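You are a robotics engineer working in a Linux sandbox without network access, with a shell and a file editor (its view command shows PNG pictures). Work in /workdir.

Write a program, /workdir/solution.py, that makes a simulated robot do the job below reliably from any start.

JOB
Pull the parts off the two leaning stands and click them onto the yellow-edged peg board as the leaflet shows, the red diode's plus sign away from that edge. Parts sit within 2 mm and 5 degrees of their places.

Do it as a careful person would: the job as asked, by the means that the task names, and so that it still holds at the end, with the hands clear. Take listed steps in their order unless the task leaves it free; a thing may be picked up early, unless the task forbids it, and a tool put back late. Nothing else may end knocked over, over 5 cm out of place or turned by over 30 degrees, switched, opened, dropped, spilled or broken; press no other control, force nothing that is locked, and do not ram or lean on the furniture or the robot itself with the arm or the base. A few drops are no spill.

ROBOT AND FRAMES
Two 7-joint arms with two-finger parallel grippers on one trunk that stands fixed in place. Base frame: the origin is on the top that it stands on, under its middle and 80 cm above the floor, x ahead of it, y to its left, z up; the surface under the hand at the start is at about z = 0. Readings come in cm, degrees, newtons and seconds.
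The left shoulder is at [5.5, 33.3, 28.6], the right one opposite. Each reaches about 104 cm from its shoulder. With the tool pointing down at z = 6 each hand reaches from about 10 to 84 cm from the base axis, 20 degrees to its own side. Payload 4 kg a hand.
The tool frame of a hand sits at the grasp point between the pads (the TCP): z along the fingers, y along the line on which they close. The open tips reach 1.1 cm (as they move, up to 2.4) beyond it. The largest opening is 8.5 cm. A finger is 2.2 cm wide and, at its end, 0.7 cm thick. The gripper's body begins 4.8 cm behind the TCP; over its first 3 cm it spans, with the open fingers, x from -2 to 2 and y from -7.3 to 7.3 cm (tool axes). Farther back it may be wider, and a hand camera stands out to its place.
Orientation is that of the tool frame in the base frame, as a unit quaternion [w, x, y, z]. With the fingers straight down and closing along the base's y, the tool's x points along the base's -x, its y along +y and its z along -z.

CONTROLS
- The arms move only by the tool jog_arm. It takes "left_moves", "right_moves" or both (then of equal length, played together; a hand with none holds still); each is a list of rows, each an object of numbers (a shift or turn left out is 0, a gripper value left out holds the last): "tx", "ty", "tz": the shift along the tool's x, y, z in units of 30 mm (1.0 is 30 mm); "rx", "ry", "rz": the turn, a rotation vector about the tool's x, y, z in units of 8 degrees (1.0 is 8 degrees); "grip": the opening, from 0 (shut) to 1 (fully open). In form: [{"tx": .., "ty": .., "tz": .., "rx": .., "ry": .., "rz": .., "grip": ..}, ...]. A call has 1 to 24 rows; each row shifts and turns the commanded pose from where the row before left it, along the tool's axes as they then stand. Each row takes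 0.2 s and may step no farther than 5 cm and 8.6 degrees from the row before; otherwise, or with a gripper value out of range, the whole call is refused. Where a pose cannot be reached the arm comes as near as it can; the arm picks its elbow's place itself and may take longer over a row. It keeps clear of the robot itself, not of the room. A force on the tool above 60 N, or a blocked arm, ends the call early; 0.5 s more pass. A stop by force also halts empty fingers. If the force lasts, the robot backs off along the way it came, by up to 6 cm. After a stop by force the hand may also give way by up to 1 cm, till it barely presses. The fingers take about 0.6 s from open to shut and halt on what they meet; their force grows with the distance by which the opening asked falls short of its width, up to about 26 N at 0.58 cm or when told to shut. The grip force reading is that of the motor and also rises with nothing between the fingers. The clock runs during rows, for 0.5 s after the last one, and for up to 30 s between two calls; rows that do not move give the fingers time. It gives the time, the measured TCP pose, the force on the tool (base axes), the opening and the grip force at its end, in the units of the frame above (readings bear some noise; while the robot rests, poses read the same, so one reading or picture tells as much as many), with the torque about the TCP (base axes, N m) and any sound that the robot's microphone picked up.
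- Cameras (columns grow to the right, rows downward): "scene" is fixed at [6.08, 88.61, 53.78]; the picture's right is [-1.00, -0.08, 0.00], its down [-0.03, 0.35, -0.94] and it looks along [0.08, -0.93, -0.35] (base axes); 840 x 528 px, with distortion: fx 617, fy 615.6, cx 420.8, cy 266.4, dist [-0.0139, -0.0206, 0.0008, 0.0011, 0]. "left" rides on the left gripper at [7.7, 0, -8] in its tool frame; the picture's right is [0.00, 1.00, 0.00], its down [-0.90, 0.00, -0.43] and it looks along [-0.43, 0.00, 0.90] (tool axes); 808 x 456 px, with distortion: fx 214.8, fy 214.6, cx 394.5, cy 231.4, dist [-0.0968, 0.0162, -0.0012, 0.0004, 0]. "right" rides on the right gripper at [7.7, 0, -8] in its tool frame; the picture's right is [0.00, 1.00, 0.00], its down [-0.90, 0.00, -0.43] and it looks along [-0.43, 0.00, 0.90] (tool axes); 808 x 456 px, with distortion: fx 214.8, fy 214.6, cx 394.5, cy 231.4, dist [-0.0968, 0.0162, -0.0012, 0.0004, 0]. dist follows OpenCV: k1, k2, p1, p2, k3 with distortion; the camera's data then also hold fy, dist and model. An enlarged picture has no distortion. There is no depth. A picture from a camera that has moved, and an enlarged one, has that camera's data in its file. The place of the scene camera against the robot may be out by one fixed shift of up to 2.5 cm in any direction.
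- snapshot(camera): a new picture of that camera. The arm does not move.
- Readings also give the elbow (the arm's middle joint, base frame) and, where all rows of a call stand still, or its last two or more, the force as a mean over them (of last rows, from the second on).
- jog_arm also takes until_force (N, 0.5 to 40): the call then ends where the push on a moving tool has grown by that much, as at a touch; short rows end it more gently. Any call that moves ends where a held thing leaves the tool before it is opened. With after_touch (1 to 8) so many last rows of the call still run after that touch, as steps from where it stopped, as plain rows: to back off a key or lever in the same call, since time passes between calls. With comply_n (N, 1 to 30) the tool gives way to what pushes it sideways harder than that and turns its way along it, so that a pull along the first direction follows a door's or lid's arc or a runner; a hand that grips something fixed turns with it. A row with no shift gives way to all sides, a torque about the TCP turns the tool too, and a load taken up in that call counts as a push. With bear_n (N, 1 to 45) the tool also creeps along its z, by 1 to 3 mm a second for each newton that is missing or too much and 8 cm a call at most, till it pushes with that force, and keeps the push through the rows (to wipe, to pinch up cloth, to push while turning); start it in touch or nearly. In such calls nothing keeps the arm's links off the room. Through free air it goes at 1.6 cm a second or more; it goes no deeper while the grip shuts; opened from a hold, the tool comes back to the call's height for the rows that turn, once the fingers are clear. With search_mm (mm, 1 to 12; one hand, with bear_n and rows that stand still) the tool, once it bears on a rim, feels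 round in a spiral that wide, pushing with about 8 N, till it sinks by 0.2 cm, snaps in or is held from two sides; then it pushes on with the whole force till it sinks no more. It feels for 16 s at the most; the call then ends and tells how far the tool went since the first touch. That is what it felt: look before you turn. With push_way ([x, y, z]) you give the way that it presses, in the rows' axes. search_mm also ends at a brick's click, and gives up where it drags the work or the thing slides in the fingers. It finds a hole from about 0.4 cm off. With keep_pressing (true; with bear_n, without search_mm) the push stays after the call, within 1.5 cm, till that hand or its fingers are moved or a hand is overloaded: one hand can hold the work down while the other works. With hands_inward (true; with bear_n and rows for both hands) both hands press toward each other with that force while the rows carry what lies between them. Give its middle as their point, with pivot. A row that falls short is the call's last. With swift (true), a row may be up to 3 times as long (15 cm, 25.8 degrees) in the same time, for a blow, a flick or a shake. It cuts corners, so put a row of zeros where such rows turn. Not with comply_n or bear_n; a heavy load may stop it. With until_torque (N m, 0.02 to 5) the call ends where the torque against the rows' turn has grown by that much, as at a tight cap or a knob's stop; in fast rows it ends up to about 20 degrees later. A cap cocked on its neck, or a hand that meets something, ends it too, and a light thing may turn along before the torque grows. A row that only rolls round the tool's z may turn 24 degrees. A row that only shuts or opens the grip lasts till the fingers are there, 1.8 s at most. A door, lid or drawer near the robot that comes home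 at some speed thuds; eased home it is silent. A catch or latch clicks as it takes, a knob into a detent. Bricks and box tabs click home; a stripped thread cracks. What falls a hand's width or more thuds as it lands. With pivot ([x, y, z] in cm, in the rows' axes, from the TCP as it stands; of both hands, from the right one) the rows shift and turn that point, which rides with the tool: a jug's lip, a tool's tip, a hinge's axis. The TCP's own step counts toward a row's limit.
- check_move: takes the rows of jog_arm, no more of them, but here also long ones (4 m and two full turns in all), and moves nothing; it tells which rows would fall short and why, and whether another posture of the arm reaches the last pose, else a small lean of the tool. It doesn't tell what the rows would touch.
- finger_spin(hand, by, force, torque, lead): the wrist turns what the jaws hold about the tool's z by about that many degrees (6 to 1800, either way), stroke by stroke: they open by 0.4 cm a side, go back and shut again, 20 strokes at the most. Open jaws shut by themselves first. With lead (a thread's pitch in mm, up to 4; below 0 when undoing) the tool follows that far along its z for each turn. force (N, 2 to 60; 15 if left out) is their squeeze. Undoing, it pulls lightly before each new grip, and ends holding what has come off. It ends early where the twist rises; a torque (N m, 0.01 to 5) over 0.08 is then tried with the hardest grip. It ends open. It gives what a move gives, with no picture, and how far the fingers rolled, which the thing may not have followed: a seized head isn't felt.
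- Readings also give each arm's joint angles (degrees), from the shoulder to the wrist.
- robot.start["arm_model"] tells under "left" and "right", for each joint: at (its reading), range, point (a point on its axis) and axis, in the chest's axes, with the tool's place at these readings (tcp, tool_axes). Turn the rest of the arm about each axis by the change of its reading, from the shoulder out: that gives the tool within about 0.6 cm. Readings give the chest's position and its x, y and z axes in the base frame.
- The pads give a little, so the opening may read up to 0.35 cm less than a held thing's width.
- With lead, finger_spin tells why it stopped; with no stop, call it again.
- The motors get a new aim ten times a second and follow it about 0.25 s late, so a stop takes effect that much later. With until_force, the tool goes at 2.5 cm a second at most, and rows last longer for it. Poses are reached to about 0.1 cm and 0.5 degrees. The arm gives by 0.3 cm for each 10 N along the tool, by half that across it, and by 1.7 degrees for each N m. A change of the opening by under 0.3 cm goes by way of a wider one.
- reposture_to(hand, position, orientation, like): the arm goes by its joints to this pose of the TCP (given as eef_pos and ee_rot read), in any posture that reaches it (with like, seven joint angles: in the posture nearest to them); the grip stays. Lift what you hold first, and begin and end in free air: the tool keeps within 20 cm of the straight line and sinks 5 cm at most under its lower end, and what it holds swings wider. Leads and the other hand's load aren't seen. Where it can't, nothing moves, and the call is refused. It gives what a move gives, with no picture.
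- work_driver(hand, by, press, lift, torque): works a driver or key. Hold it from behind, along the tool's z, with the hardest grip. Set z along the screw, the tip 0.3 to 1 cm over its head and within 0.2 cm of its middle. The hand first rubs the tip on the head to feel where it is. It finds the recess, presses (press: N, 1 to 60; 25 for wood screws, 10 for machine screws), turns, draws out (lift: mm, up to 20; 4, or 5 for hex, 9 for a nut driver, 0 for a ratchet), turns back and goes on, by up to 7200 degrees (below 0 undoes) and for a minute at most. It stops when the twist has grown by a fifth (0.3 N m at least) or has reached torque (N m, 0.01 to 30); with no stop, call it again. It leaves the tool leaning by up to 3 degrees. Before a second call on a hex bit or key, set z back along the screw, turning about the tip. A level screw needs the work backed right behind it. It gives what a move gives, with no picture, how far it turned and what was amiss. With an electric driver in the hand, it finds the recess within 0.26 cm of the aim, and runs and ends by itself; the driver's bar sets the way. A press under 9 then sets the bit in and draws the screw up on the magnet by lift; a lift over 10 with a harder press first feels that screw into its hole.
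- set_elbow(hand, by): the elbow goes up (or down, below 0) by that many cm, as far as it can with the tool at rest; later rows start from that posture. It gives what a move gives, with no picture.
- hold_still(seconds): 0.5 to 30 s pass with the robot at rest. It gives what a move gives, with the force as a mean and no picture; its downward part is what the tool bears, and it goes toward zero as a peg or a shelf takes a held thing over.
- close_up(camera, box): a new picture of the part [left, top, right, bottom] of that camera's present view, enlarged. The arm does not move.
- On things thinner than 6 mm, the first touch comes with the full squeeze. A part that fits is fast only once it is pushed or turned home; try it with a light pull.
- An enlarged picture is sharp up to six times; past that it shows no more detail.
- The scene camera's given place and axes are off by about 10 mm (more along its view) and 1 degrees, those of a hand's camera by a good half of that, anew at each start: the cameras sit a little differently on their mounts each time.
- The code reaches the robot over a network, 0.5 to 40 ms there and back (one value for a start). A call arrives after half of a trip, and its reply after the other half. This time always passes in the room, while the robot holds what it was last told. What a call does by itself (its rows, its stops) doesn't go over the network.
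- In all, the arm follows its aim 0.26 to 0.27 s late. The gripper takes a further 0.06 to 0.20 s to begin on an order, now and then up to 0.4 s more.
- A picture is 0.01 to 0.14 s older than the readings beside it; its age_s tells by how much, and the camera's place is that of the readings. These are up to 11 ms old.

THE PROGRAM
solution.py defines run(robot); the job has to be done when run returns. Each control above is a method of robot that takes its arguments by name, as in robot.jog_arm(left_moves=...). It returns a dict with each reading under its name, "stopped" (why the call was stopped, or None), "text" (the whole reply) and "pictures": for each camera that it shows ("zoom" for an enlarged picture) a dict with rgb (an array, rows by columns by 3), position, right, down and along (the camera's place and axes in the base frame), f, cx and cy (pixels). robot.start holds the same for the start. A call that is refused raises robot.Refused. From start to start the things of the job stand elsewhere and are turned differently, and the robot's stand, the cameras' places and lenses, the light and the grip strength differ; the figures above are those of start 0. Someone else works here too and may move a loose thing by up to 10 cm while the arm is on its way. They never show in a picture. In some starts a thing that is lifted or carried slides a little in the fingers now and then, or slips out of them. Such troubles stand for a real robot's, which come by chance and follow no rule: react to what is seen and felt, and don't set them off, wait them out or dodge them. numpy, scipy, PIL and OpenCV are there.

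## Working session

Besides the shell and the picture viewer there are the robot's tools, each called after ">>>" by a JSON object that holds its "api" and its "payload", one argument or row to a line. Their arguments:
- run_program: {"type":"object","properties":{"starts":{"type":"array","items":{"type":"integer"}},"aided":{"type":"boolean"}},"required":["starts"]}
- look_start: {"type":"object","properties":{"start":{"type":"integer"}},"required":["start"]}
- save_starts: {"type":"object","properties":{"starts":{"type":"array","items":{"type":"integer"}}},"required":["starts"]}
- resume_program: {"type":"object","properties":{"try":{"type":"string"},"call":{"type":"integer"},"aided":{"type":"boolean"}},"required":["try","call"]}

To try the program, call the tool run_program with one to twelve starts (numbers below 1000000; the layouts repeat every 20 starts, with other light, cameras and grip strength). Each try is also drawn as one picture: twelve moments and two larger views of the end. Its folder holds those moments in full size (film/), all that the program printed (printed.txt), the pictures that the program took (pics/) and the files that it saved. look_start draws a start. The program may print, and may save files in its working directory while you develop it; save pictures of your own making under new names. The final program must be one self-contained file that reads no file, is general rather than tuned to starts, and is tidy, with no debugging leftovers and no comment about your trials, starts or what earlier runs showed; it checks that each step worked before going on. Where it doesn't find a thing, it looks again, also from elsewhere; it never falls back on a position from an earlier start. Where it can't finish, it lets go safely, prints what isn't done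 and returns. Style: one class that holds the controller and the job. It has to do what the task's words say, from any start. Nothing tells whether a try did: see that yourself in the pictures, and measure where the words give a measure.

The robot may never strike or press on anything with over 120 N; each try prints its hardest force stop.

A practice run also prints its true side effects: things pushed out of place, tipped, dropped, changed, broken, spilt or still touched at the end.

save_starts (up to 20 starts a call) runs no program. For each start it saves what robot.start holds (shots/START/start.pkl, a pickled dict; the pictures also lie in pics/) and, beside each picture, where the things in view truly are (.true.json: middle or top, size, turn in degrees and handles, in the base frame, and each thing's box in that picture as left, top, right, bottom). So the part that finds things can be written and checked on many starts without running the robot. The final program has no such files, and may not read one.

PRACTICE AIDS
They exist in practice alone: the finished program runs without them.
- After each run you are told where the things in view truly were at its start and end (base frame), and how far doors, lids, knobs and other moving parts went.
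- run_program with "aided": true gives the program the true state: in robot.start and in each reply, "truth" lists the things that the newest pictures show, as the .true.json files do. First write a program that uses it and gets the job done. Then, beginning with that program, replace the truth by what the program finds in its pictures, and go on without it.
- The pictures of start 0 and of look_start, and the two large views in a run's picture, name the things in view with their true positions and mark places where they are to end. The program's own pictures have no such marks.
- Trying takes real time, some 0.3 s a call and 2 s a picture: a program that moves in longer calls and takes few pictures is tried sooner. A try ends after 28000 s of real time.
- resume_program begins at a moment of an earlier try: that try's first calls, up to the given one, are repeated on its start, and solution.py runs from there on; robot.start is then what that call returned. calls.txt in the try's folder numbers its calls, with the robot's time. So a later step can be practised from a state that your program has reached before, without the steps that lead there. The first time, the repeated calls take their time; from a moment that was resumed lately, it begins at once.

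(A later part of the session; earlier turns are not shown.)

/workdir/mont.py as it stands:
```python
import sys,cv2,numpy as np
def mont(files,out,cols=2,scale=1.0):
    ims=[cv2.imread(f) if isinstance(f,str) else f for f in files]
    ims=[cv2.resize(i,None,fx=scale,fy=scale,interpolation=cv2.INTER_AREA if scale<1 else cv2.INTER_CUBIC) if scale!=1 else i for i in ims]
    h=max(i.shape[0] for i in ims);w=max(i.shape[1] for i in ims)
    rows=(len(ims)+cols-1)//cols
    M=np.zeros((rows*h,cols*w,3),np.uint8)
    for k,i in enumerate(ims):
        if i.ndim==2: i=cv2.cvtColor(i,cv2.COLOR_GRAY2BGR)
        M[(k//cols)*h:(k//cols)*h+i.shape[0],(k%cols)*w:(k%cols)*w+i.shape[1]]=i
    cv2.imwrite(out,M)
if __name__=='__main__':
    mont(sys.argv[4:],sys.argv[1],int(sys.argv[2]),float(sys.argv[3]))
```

View /workdir/v/a.png

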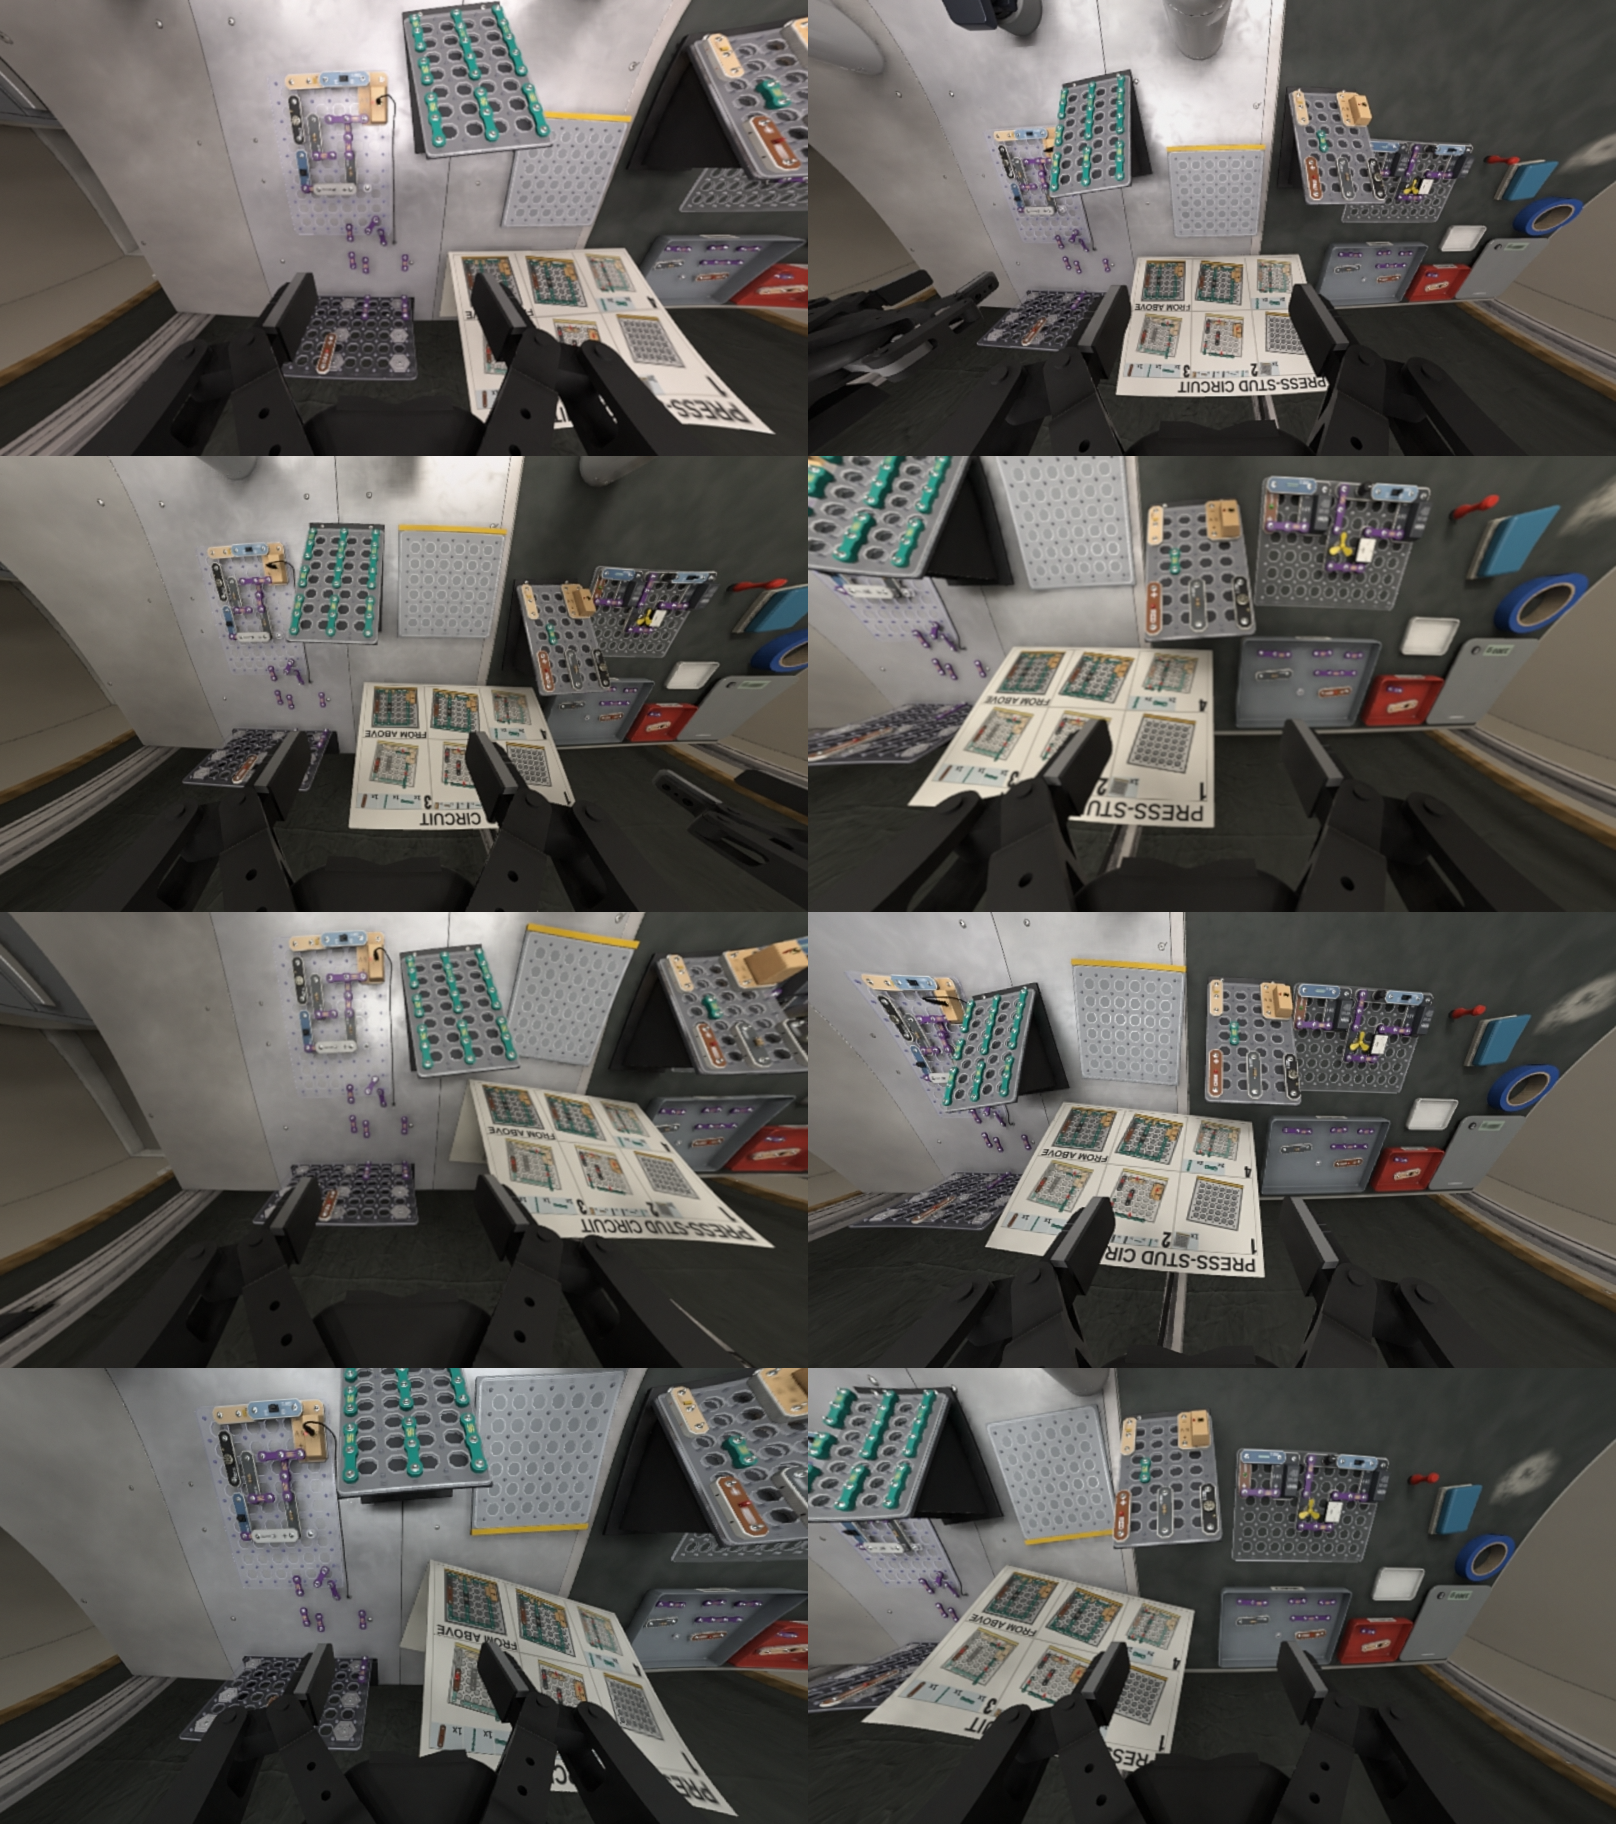

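View /workdir/v/b.png

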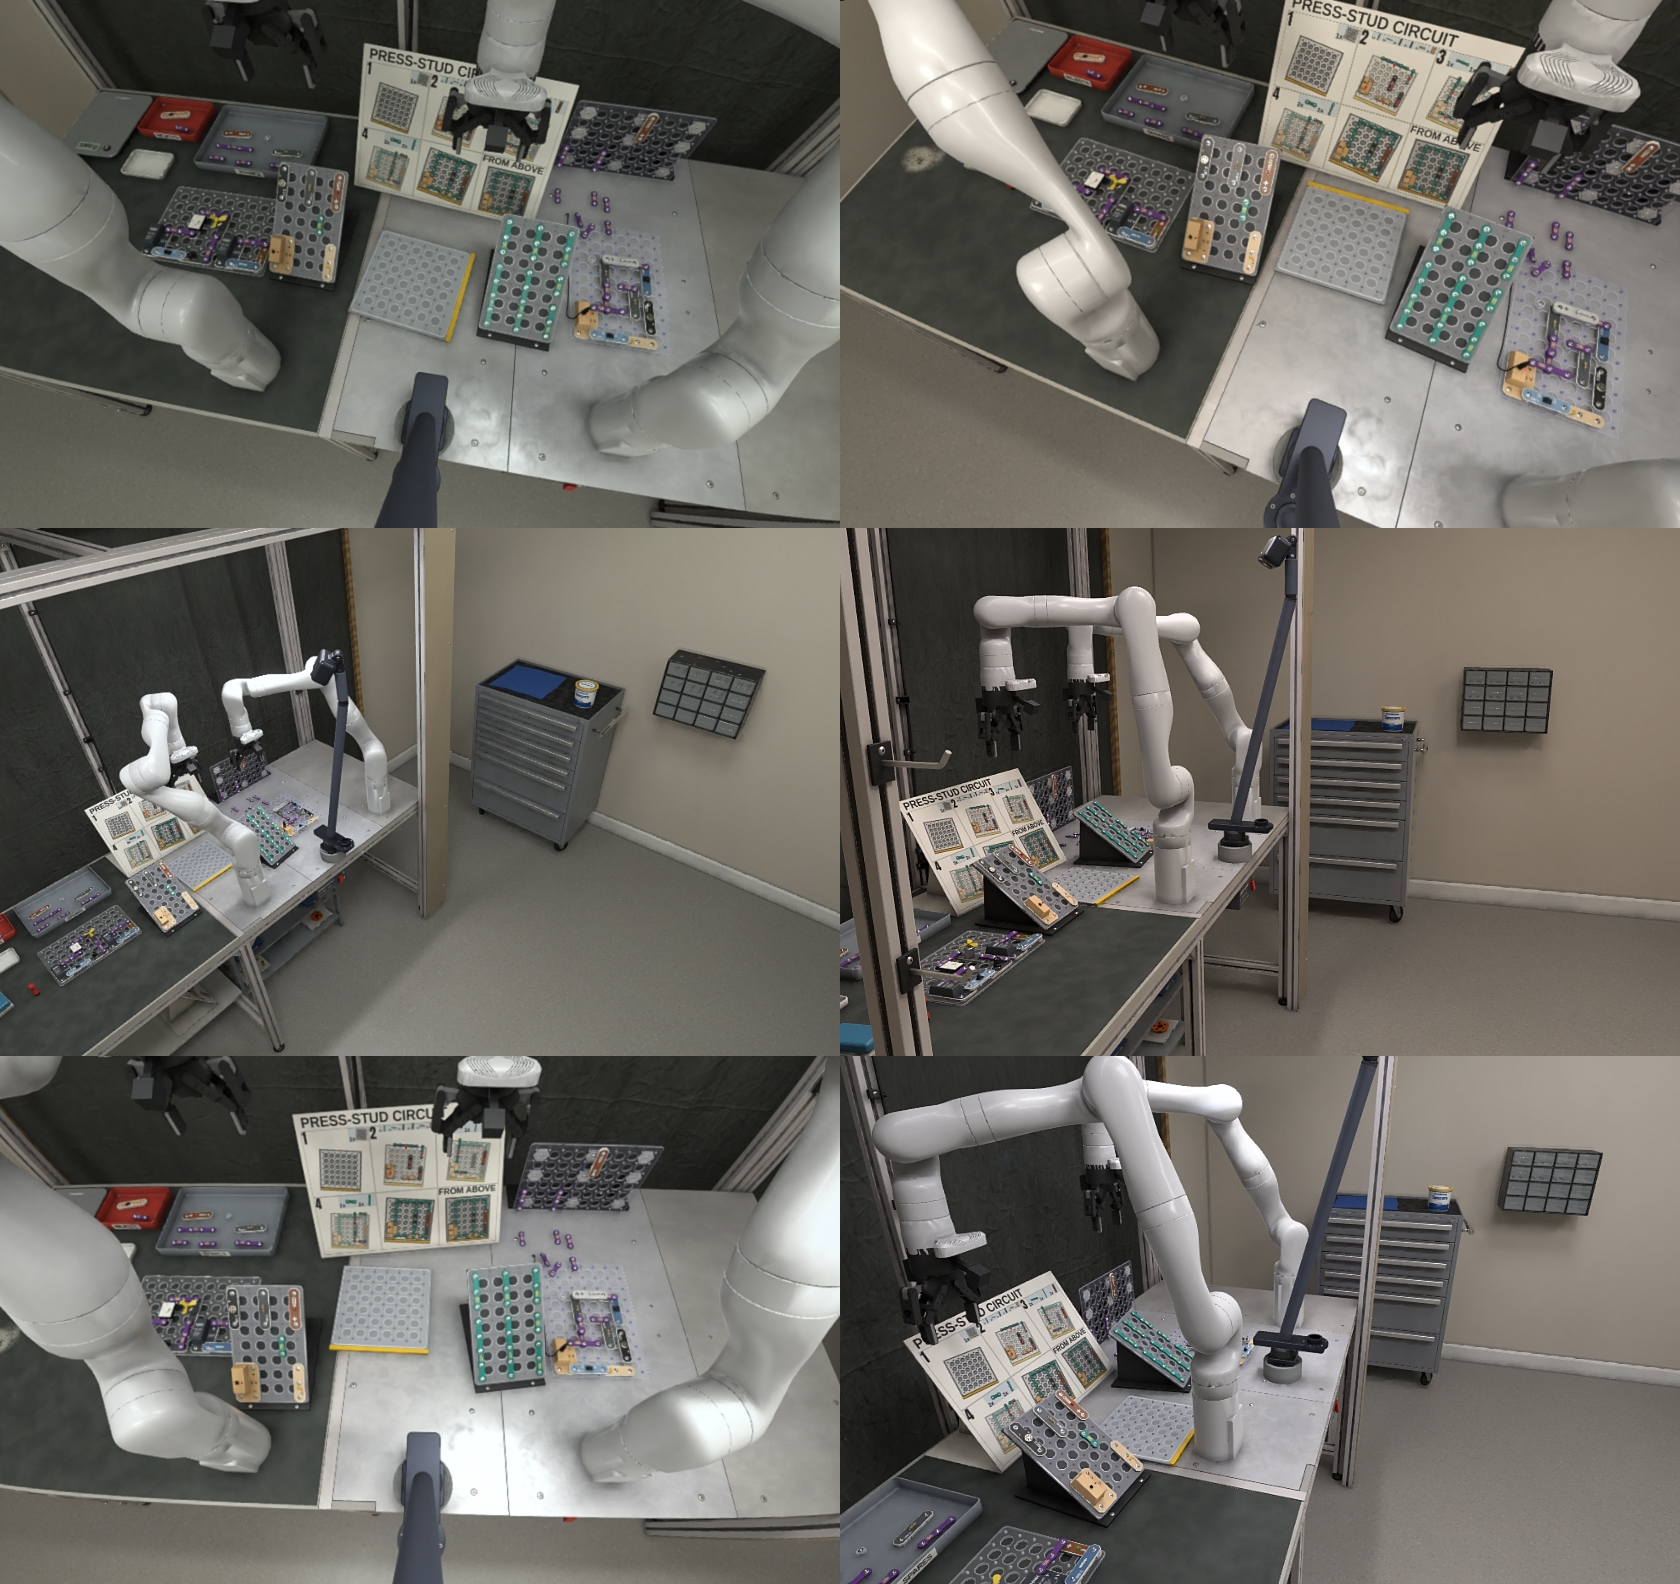

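```bash
cd /workdir; cat > base.py <<'E'
import numpy as np, cv2, time, pickle
from scipy.spatial.transform import Rotation as Rot
DOWN=np.array([[-1.,0,0],[0,1,0],[0,0,-1]])
def rz(d): return Rot.from_euler('z',d,degrees=True).as_matrix()
def ry(d): return Rot.from_euler('y',d,degrees=True).as_matrix()
def rx(d): return Rot.from_euler('x',d,degrees=True).as_matrix()
class Dev:
    def __init__(s,robot):
        s.r=robot; s.last=robot.start; s.n=0
    def pose(s,h):
        q=s.last[h+'_ee_rot']
        return np.array(s.last[h+'_eef_pos'],float),Rot.from_quat([q[1],q[2],q[3],q[0]]).as_matrix()
    def rows(s,p0,R0,p1,R1,step=4.0,turn=8.0,grip=None):
        rv=Rot.from_matrix(R0.T@R1).as_rotvec(degrees=True)
        n=max(1,int(np.ceil(max(np.linalg.norm(p1-p0)/step,np.linalg.norm(rv)/turn))))
        out=[];R=R0;dR=Rot.from_rotvec(rv/n,degrees=True).as_matrix()
        for i in range(n):
            t=R.T@(p1-p0)/n/3
            row=dict(tx=t[0],ty=t[1],tz=t[2],rx=rv[0]/n/8,ry=rv[1]/n/8,rz=rv[2]/n/8)
            if grip is not None: row['grip']=grip
            out.append({k:float(v) for k,v in row.items()});R=R@dR
        return out
    def jog(s,h,rows,show=False,**kw):
        for i in range(0,len(rows),24):
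            s.last=s.r.jog_arm(**{h+'_moves':rows[i:i+24]},**kw)
            if s.last['stopped']: print('STOPPED',s.last['stopped']);break
        if show: print(s.last['text'])
        return s.last
    def go(s,h,p,R=None,grip=None,step=4.0,**kw):
        p0,R0=s.pose(h)
        if R is None:R=R0
        s.jog(h,s.rows(p0,R0,np.array(p,float),R,step=step,grip=grip),**kw)
        p1,R1=s.pose(h)
        print('go',h,np.round(p,2),'err',np.round(p1-p,2),np.round(Rot.from_matrix(R1@R.T).as_rotvec(degrees=True),2),'F',s.last[h+'_force'],'t',s.last['t'])
    def snap(s,c):
        r=s.r.snapshot(camera=c); return r
    def zoom(s,c,box):
        r=s.r.close_up(camera=c,box=box); return r
E
cat base.py > solution.py; cat >> solution.py <<'E'
def run(robot):
    d=Dev(robot)
    t=time.time()
    r=d.zoom('scene',[280,40,540,210]); print(r['text'], r.keys(), {k:v for k,v in r['pictures']['zoom'].items() if k!='rgb'}, r['pictures']['zoom']['rgb'].shape)
    d.go('left',[40,45,38],DOWN,show=True)
    print(d.last.keys(), d.last['pictures'].keys())
    d.go('right',[38,5,38],DOWN)
    d.go('right',[44,5,36],ry(-50)@DOWN)
    d.snap('right')
    d.zoom('right',[250,20,540,250])
    d.go('right',[46,5,24],ry(-50)@DOWN)
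    d.snap('right')
    d.zoom('right',[200,20,600,250])
    d.go('right',[38,5,38],DOWN)
    d.go('right',[36,9,14],ry(10)@DOWN)
    d.snap('right')
    d.zoom('right',[250,20,540,250])
    d.go('right',[36,9,30],DOWN)
    d.go('right',[26,-15,22],ry(-25)@DOWN)
    d.snap('right')
    d.zoom('right',[250,20,540,250])
    d.go('left',[22,29,22],ry(-25)@DOWN)
    d.snap('left')
    d.zoom('left',[250,20,540,250])
E
```

```text
(no output)
```

>>> {"api": "run_program", "payload": {
  "starts": [12],
  "aided": true
}}

```text
start 12: the program ran to its end; ended at 18 s after 20 calls; force stops 0; side effects: none; picture: runs/002_start12/film.png
truly, at the start (base frame, cm): yellow-edged peg board middle [35.8, 9.4, 0.8], turned -92.0 degrees; supply block middle [16.3, 33.3, 5.4], turned -89.0 degrees; fuse card middle [16.9, 23.5, 4.8], turned 1.0 degrees; sounder card middle [27.7, 34.9, 13.5], turned 1.0 degrees; resistor card middle [27.8, 29.3, 13.5], turned 1.0 degrees; long link middle [23.5, -10.4, 6.5], turned 8.0 degrees; medium link middle [32.3, -9.1, 13.4], turned 8.0 degrees; diode card middle [27.9, 23.7, 13.5], turned 1.0 degrees; long link middle [24.3, -15.9, 6.5], turned 8.0 degrees; medium link middle [33.1, -14.7, 13.4], turned 8.0 degrees; medium link middle [22.9, -21.8, 4.8], turned 8.0 degrees; medium link middle [33.8, -20.2, 13.4], turned 8.0 degrees; short link middle [22.4, 26.4, 9.1], turned 1.0 degrees; short link middle [28.4, -21.0, 9.1], turned 8.0 degrees; leaflet middle [61.1, 5.3, 13.3], turned -83.0 degrees; link stand middle [28.0, -15.4, 7.8], turned -82.0 degrees
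truly, at the end (base frame, cm): yellow-edged peg board middle [35.8, 9.4, 0.8], turned -92.0 degrees; supply block middle [16.3, 33.3, 5.4], turned -89.0 degrees; fuse card middle [16.9, 23.5, 4.8], turned 1.0 degrees; sounder card middle [27.7, 34.9, 13.5], turned 1.0 degrees; resistor card middle [27.8, 29.3, 13.5], turned 1.0 degrees; long link middle [23.5, -10.4, 6.5], turned 8.0 degrees; medium link middle [32.3, -9.1, 13.4], turned 8.0 degrees; diode card middle [27.9, 23.7, 13.5], turned 1.0 degrees; long link middle [24.3, -15.9, 6.5], turned 8.0 degrees; medium link middle [33.1, -14.7, 13.4], turned 8.0 degrees; medium link middle [22.9, -21.8, 4.8], turned 8.0 degrees; medium link middle [33.8, -20.2, 13.4], turned 8.0 degrees; short link middle [22.4, 26.4, 9.1], turned 1.0 degrees; short link middle [28.4, -21.0, 9.1], turned 8.0 degrees; link stand middle [28.0, -15.4, 7.8], turned -82.0 degrees; module stand middle [22.7, 29.2, 7.8], turned -89.0 degrees
truly, parts that move: fan turns from 0 (shut) to 360 (open) degrees: -0 at the start, -0 to -0 on the way, -0 at the end
3.03 times; it has an f, cx and cy of its own dict_keys(['stopped', 'text', '3.03 times; it has an f, cx and cy of its own', 'truth', 'pictures']) {'position': array([-7.93,  0.21, 76.97]), 'right': array([ 0.026 , -0.9997,  0.    ]), 'down': array([-0.8936, -0.0233, -0.4483]), 'along': array([ 0.4482,  0.0117, -0.8939]), 'f': 1184.4, 'cx': 454.1, 'cy': 697.1, 'age_s': 0.023} (526, 840, 3)
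t: 1.7
left_eef_pos: [39.73, 45.08, 38.14]
left_ee_rot: [0.001, 0.0, 1.0, -0.001]
left_force: [0.8, -0.3, 0.1]
left_wrist_torque: [0.0, 0.02, 0.01]
left_opening: 8.52
left_grasp_force: 0.0
left_joint angles: [41.2, 11.4, 75.9, 88.0, -11.2, 89.1, -145.4]
left_elbow: [13.58, 28.02, 69.61]
right_eef_pos: [45.34, -7.62, 34.08]
right_ee_rot: [0.0, 0.0, 1.0, 0.0]
right_force: [0.8, 0.9, -0.4]
right_wrist_torque: [0.01, -0.01, 0.01]
right_opening: 8.52
right_grasp_force: 0.1
right_joint angles: [20.9, 22.9, -18.7, 72.8, 7.2, 85.4, 141.2]
right_elbow: [21.28, -28.03, 67.5]
left joints allow a turn about the tool's z of: [330.0, -70.0]
chest position: [-0.01, 0.01, 28.58]
chest axes: [[1.0, 0.0001, 0.0], [-0.0001, 1.0, 0.0], [0.0, 0.0, 1.0]]
head pan, tilt: [1.5, 63.4]
go left [40 45 38] err [-0.27  0.08  0.14] [-0.11 -0.11  0.  ] F [0.8, -0.3, 0.1] t 1.7
dict_keys(['stopped', 'text', 't', 'left_eef_pos', 'left_ee_rot', 'left_force', 'left_wrist_torque', 'left_opening', 'left_grasp_force', 'left_joint angles', 'left_elbow', 'right_eef_pos', 'right_ee_rot', 'right_force', 'right_wrist_torque', 'right_opening', 'right_grasp_force', 'right_joint angles', 'right_elbow', "left joints allow a turn about the tool's z of", 'chest position', 'chest axes', 'head pan, tilt', 'truth', 'pictures']) dict_keys([])
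go right [38  5 38] err [-0.17  0.11 -0.05] [-0.23 -0.11  0.  ] F [-0.5, 0.3, 1.1] t 3.0
go right [44  5 36] err [ 0.17 -0.09  0.14] [ 0.26  0.31 -0.01] F [-0.3, -0.1, 0.3] t 5.0
go right [46  5 24] err [ 0.14 -0.05 -0.54] [-0.1  -0.31 -0.05] F [-0.1, 0.0, -0.5] t 6.5
go right [38  5 38] err [-0.12  0.03  0.25] [ 0.34 -0.11  0.11] F [-0.3, -0.1, 0.2] t 8.8
go right [36  9 14] err [-0.12 -0.25 -0.01] [-0.57  0.21  0.05] F [-0.1, 0.6, 0.9] t 10.8
go right [36  9 30] err [-0.04  0.48  0.31] [ 0.34  0.   -0.34] F [-0.4, -0.7, -1.4] t 12.6
go right [ 26 -15  22] err [ 0.1  -0.41  0.  ] [-0.16 -0.07  0.2 ] F [0.5, -0.4, 0.2] t 14.7
go left [22 29 22] err [2.44 2.04 2.28] [-0.07  3.32  0.34] F [0.2, 2.2, 0.5] t 17.5
```

```bash
cd /workdir; ls -R runs/002_start12; cat runs/002_start12/calls.txt | cut -c1-250
```

```text
runs/002_start12:
calls.txt
film
film.png
pics
printed.txt
solution.py

runs/002_start12/film:
00_0s.png
01_0s.png
02_5s.png
03_5s.png
04_5s.png
05_11s.png
06_11s.png
07_17s.png
08_17s.png
09_17s.png
10_18s.png
11_18s.png

runs/002_start12/pics:
000_left.json
000_left.png
000_right.json
000_right.png
000_scene.json
000_scene.png
001_zoom.json
001_zoom.png
005_right.json
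005_right.png
006_zoom.json
006_zoom.png
009_right.json
009_right.png
010_zoom.json
010_zoom.png
014_right.json
014_right.png
015_zoom.json
015_zoom.png
018_right.json
018_right.png
019_zoom.json
019_zoom.png
022_left.json
022_left.png
023_zoom.json
023_zoom.png
1 0.1 s close_up
2 1.7 s jog_arm
3 3.0 s jog_arm
4 5.0 s jog_arm
5 5.0 s snapshot
6 5.0 s close_up
7 6.5 s jog_arm
8 6.6 s snapshot
9 6.6 s close_up
10 8.8 s jog_arm
11 10.8 s jog_arm
12 10.8 s snapshot
13 10.8 s close_up
14 12.6 s jog_arm
15 14.7 s jog_arm
16 14.7 s snapshot
17 14.8 s close_up
18 17.5 s jog_arm
19 17.5 s snapshot
20 17.6 s close_up
```

View /workdir/runs/002_start12/film.png

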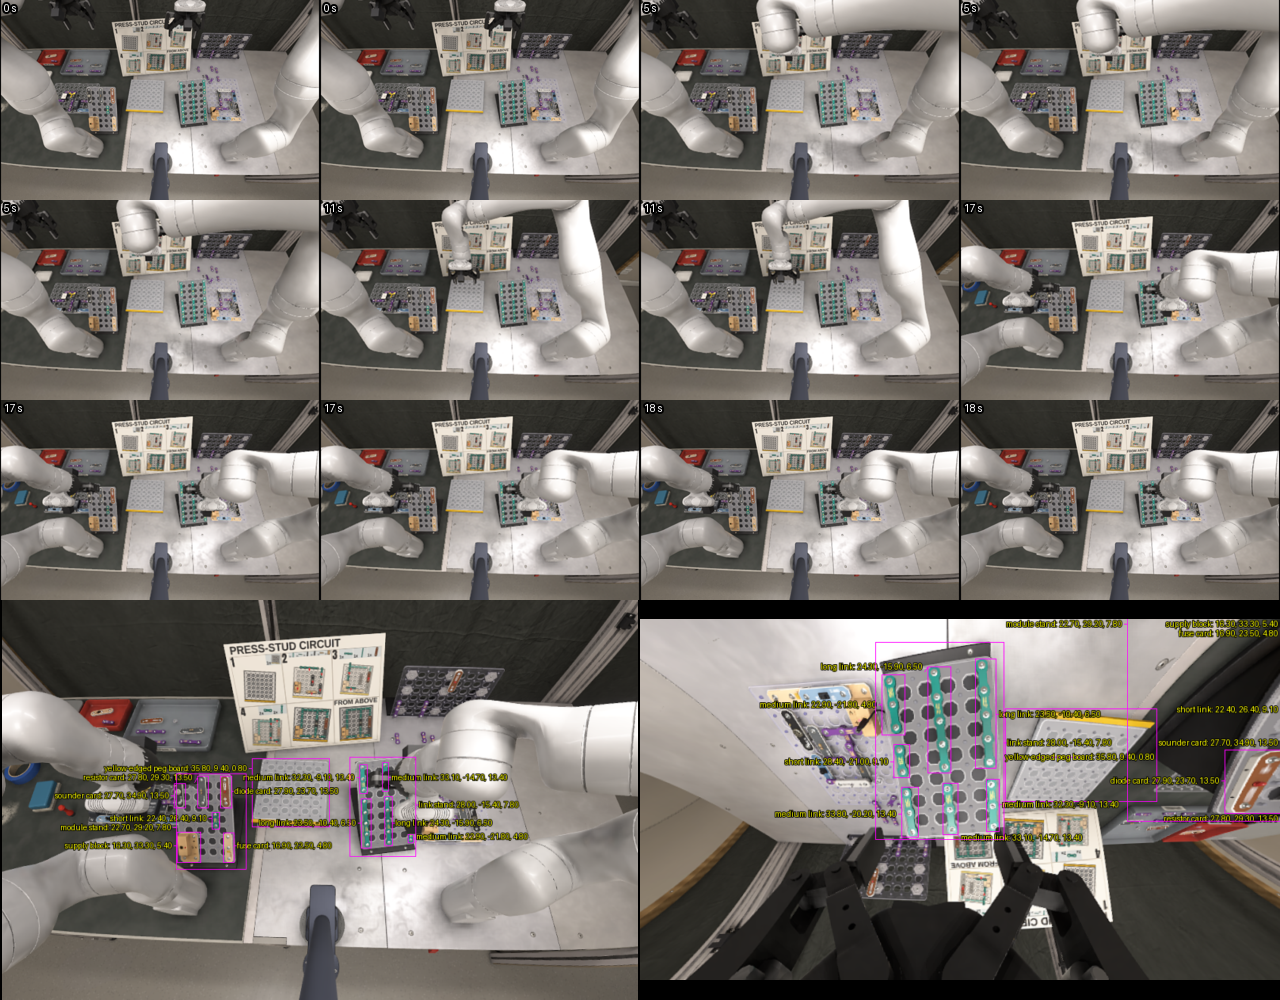

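```bash
cd /workdir; python3 -c "
import cv2
from mont import mont
p='runs/002_start12/pics/'
mont([cv2.imread(p+f)[::-1,::-1] for f in ['005_right.png','009_right.png','006_zoom.png','010_zoom.png']],'v/a.png',2)
mont([cv2.imread(p+f)[::-1,::-1] for f in ['014_right.png','015_zoom.png','019_zoom.png','023_zoom.png']],'v/b.png',2)
"
```

```text
(no output)
```

View /workdir/v/a.png

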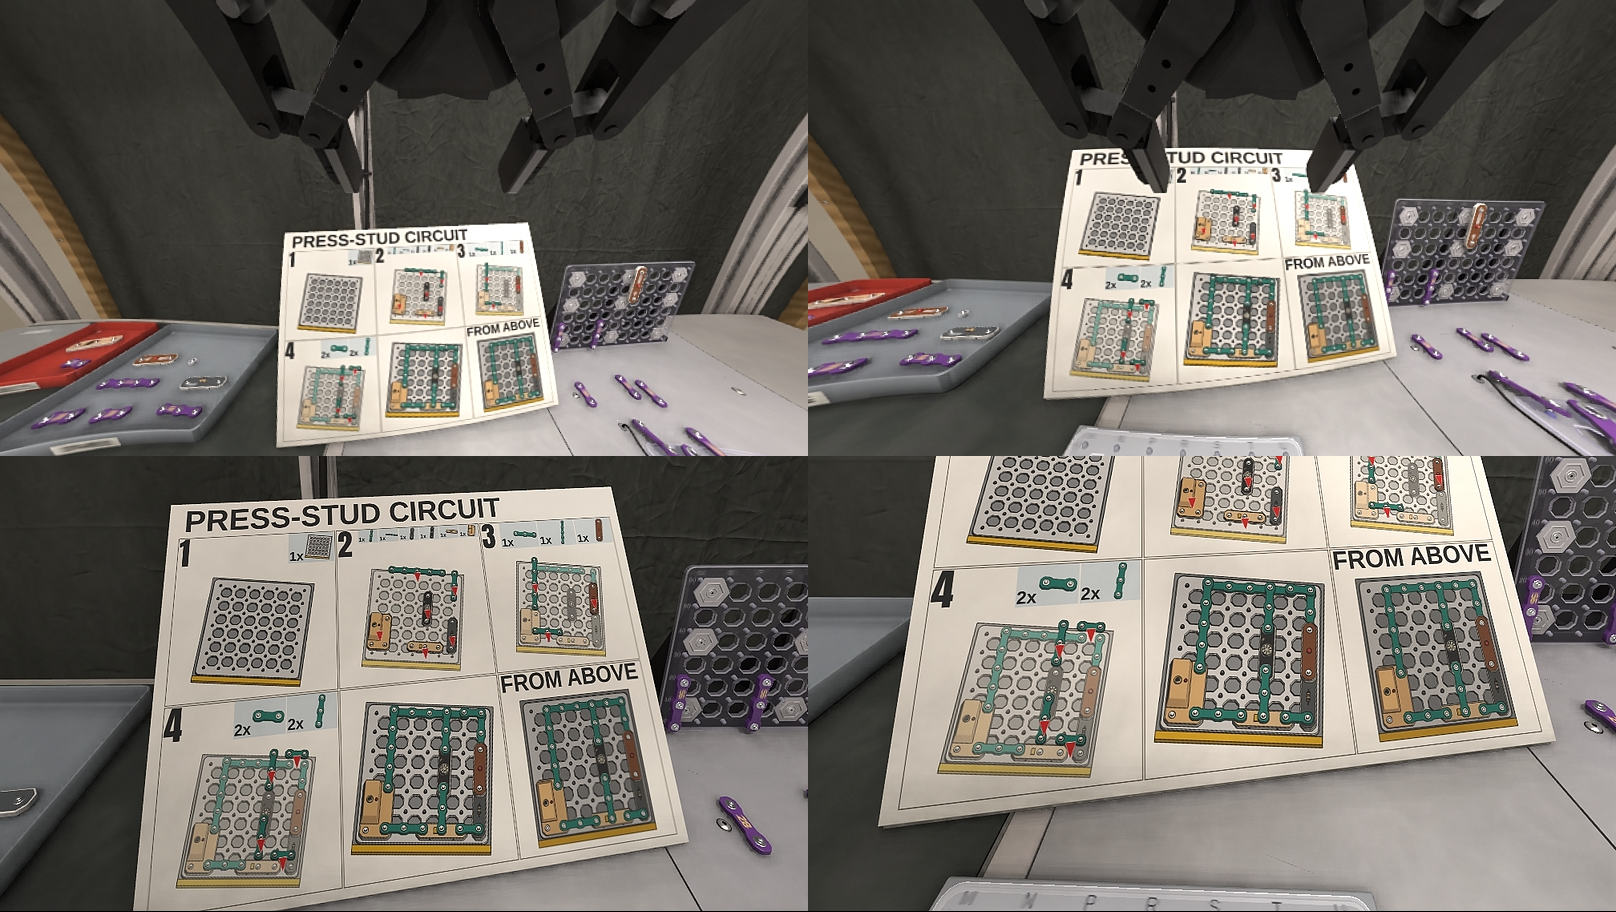

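View /workdir/v/b.png

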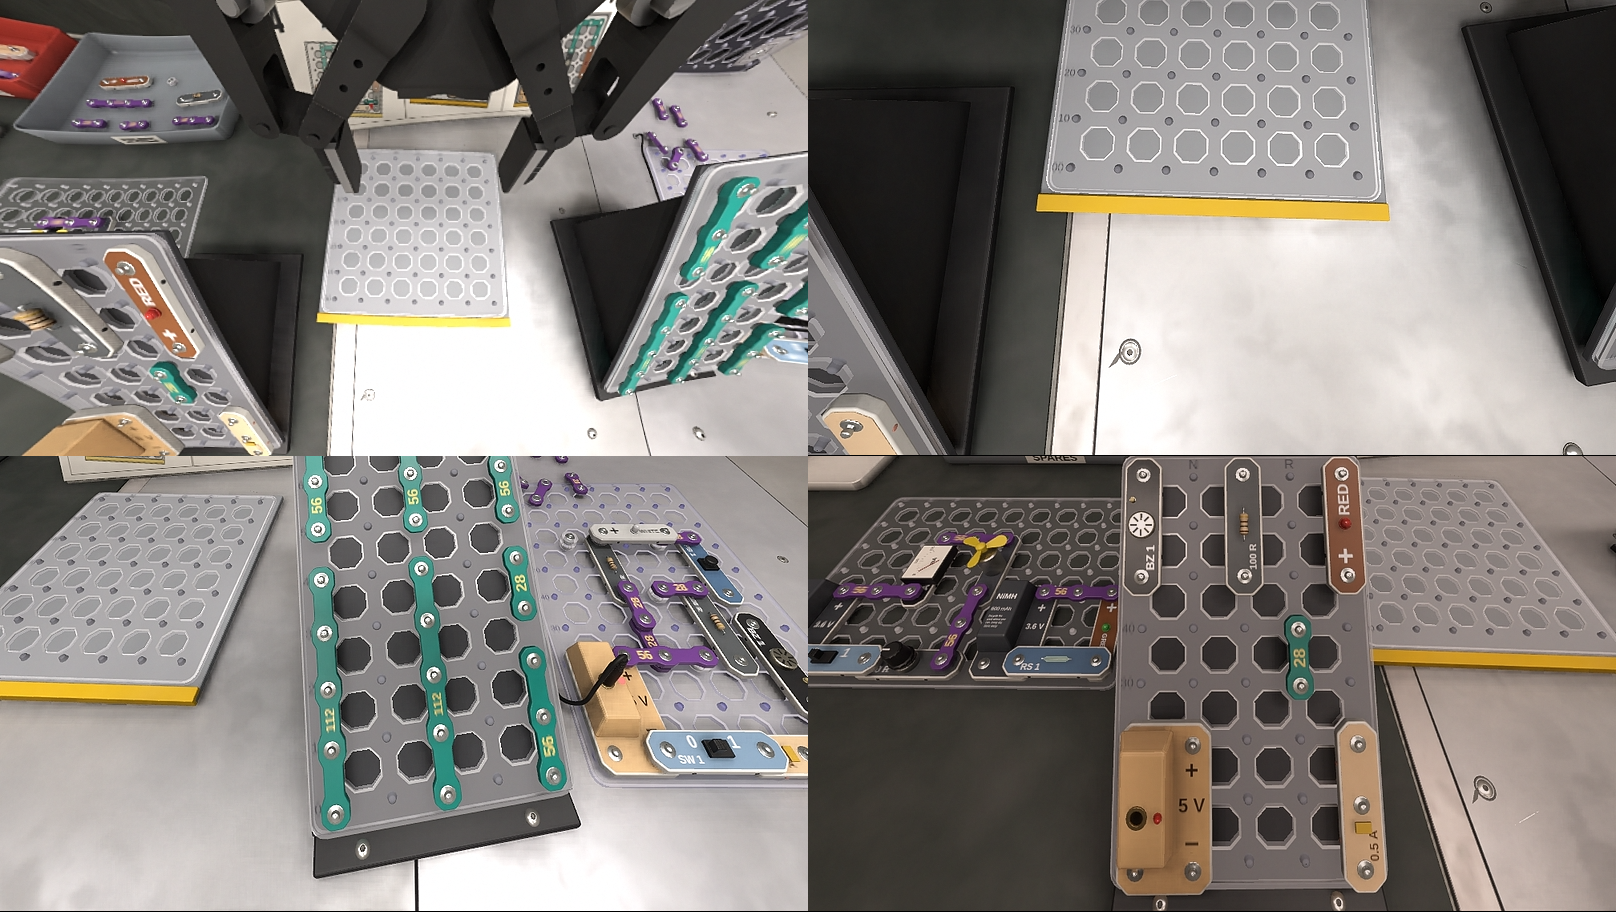

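```bash
cd /workdir; cat >> base.py <<'E'
def project(pic,P):
    P=np.atleast_2d(np.array(P,float))-pic['position']
    x=P@pic['right']/(P@pic['along']);y=P@pic['down']/(P@pic['along'])
    if 'dist' in pic:
        k1,k2,p1,p2,k3=pic['dist'];r2=x*x+y*y;g=1+k1*r2+k2*r2*r2+k3*r2**3
        x,y=x*g+2*p1*x*y+p2*(r2+2*x*x),y*g+p1*(r2+2*y*y)+2*p2*x*y
    return np.c_[pic['f']*x+pic['cx'],pic.get('fy',pic['f'])*y+pic['cy']]
E
cat base.py > solution.py; cat >> solution.py <<'E'
def run(robot):
    d=Dev(robot)
    d.go('left',[40,45,38],DOWN)
    d.go('right',[38,5,38],DOWN)
    c=np.array([61.1,5.3,13.3]); Rz=rz(7)
    up=Rz@np.array([np.cos(np.radians(62)),0,np.sin(np.radians(62))]); rt=Rz@np.array([0,-1,0])
    for v,z in ((4.5,30),(-7.5,20)):
        for u in (-13,0,13):
            p=c+v*up+u*rt
            d.go('right',[p[0]-15,p[1]*0.6+2-1,z],Rz@ry(-45)@DOWN)
            pic=d.snap('right')['pictures']['right']
            px=project(pic,[p+a*rt+b*up for a in(-7.5,7.5) for b in (-7,7.5)])
            box=[int(v) for v in (px[:,0].min(),max(0,px[:,1].min()),px[:,0].max(),px[:,1].max())]
            print(box, d.zoom('right',box)['text'])
E
```

```text
(no output)
```

>>> {"api": "run_program", "payload": {
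  "starts": [12]
}}

```text
start 12: the program ran to its end; ended at 14 s after 20 calls; force stops 0; side effects: none; picture: runs/003_start12/film.png
truly, at the start (base frame, cm): yellow-edged peg board middle [35.8, 9.4, 0.8], turned -92.0 degrees; supply block middle [16.3, 33.3, 5.4], turned -89.0 degrees; fuse card middle [16.9, 23.5, 4.8], turned 1.0 degrees; sounder card middle [27.7, 34.9, 13.5], turned 1.0 degrees; resistor card middle [27.8, 29.3, 13.5], turned 1.0 degrees; long link middle [23.5, -10.4, 6.5], turned 8.0 degrees; medium link middle [32.3, -9.1, 13.4], turned 8.0 degrees; diode card middle [27.9, 23.7, 13.5], turned 1.0 degrees; long link middle [24.3, -15.9, 6.5], turned 8.0 degrees; medium link middle [33.1, -14.7, 13.4], turned 8.0 degrees; medium link middle [22.9, -21.8, 4.8], turned 8.0 degrees; medium link middle [33.8, -20.2, 13.4], turned 8.0 degrees; short link middle [22.4, 26.4, 9.1], turned 1.0 degrees; short link middle [28.4, -21.0, 9.1], turned 8.0 degrees; leaflet middle [61.1, 5.3, 13.3], turned -83.0 degrees; link stand middle [28.0, -15.4, 7.8], turned -82.0 degrees
truly, at the end (base frame, cm): yellow-edged peg board middle [35.8, 9.4, 0.8], turned -92.0 degrees; supply block middle [16.3, 33.3, 5.4], turned -89.0 degrees; fuse card middle [16.9, 23.5, 4.8], turned 1.0 degrees; sounder card middle [27.7, 34.9, 13.5], turned 1.0 degrees; resistor card middle [27.8, 29.3, 13.5], turned 1.0 degrees; long link middle [23.5, -10.4, 6.5], turned 8.0 degrees; medium link middle [32.3, -9.1, 13.4], turned 8.0 degrees; diode card middle [27.9, 23.7, 13.5], turned 1.0 degrees; long link middle [24.3, -15.9, 6.5], turned 8.0 degrees; medium link middle [33.1, -14.7, 13.4], turned 8.0 degrees; medium link middle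 [22.9, -21.8, 4.8], turned 8.0 degrees; medium link middle [33.8, -20.2, 13.4], turned 8.0 degrees; short link middle [22.4, 26.4, 9.1], turned 1.0 degrees; short link middle [28.4, -21.0, 9.1], turned 8.0 degrees; leaflet middle [61.1, 5.3, 13.3], turned -83.0 degrees; link stand middle [28.0, -15.4, 7.8], turned -82.0 degrees
truly, parts that move: fan turns from 0 (shut) to 360 (open) degrees: -0 at the start, -0 to -0 on the way, -0 at the end
go left [40 45 38] err [-0.31 -0.01  0.08] [-0.11 -0.11  0.  ] F [0.8, -0.3, 0.1] t 1.6
go right [38  5 38] err [-0.13  0.16 -0.04] [-0.23 -0.11  0.  ] F [0.1, -0.4, -0.6] t 3.0
go right [46.61 12.08 30.  ] err [ 0.13 -0.19  0.17] [0.51 0.02 0.16] F [0.4, -0.2, -0.1] t 5.0
[372, 153, 483, 259] 4.19 times; it has an f, cx and cy of its own
go right [48.2   4.33 30.  ] err [ 0.13  0.05 -0.07] [-0.18  0.09  0.01] F [-0.6, -0.3, -0.2] t 6.8
[333, 152, 447, 259] 4.18 times; it has an f, cx and cy of its own
go right [49.78 -3.41 30.  ] err [-0.11  0.04 -0.11] [-0.   -0.01  0.2 ] F [-0.1, -0.6, -0.5] t 7.9
[293, 150, 408, 259] 4.04 times; it has an f, cx and cy of its own
go right [41.02 11.66 20.  ] err [ 0.08 -0.18 -0.02] [ 0.02 -0.01 -0.16] F [-0.5, 0.3, 0.6] t 10.3
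[372, 151, 482, 256] 4.22 times; it has an f, cx and cy of its own
go right [42.61  3.92 20.  ] err [0.01 0.46 0.1 ] [-0.08 -0.02 -0.21] F [0.0, -0.1, 0.1] t 12.2
[328, 147, 441, 254] 4.16 times; it has an f, cx and cy of its own
go right [44.19 -3.82 20.  ] err [-0.26 -0.02  0.18] [ 0.09 -0.   -0.01] F [-0.2, 0.0, 2.1] t 13.4
[294, 145, 406, 253] 4.07 times; it has an f, cx and cy of its own
```

```bash
cd /workdir; python3 -c "
import cv2,glob
from mont import mont
f=sorted(glob.glob('runs/003_start12/pics/*zoom.png'));print(f)
ims=[cv2.imread(x)[::-1,::-1] for x in f];print(ims[0].shape)
ims=[i[:,130:690] for i in ims]
mont([ims[1],ims[2],ims[3]],'v/a.png',3,1.2)
mont([ims[4],ims[5]],'v/b.png',2,1.7)
"
```

```text
['runs/003_start12/pics/006_zoom.png', 'runs/003_start12/pics/009_zoom.png', 'runs/003_start12/pics/012_zoom.png', 'runs/003_start12/pics/016_zoom.png', 'runs/003_start12/pics/019_zoom.png', 'runs/003_start12/pics/022_zoom.png']
(455, 808, 3)
```

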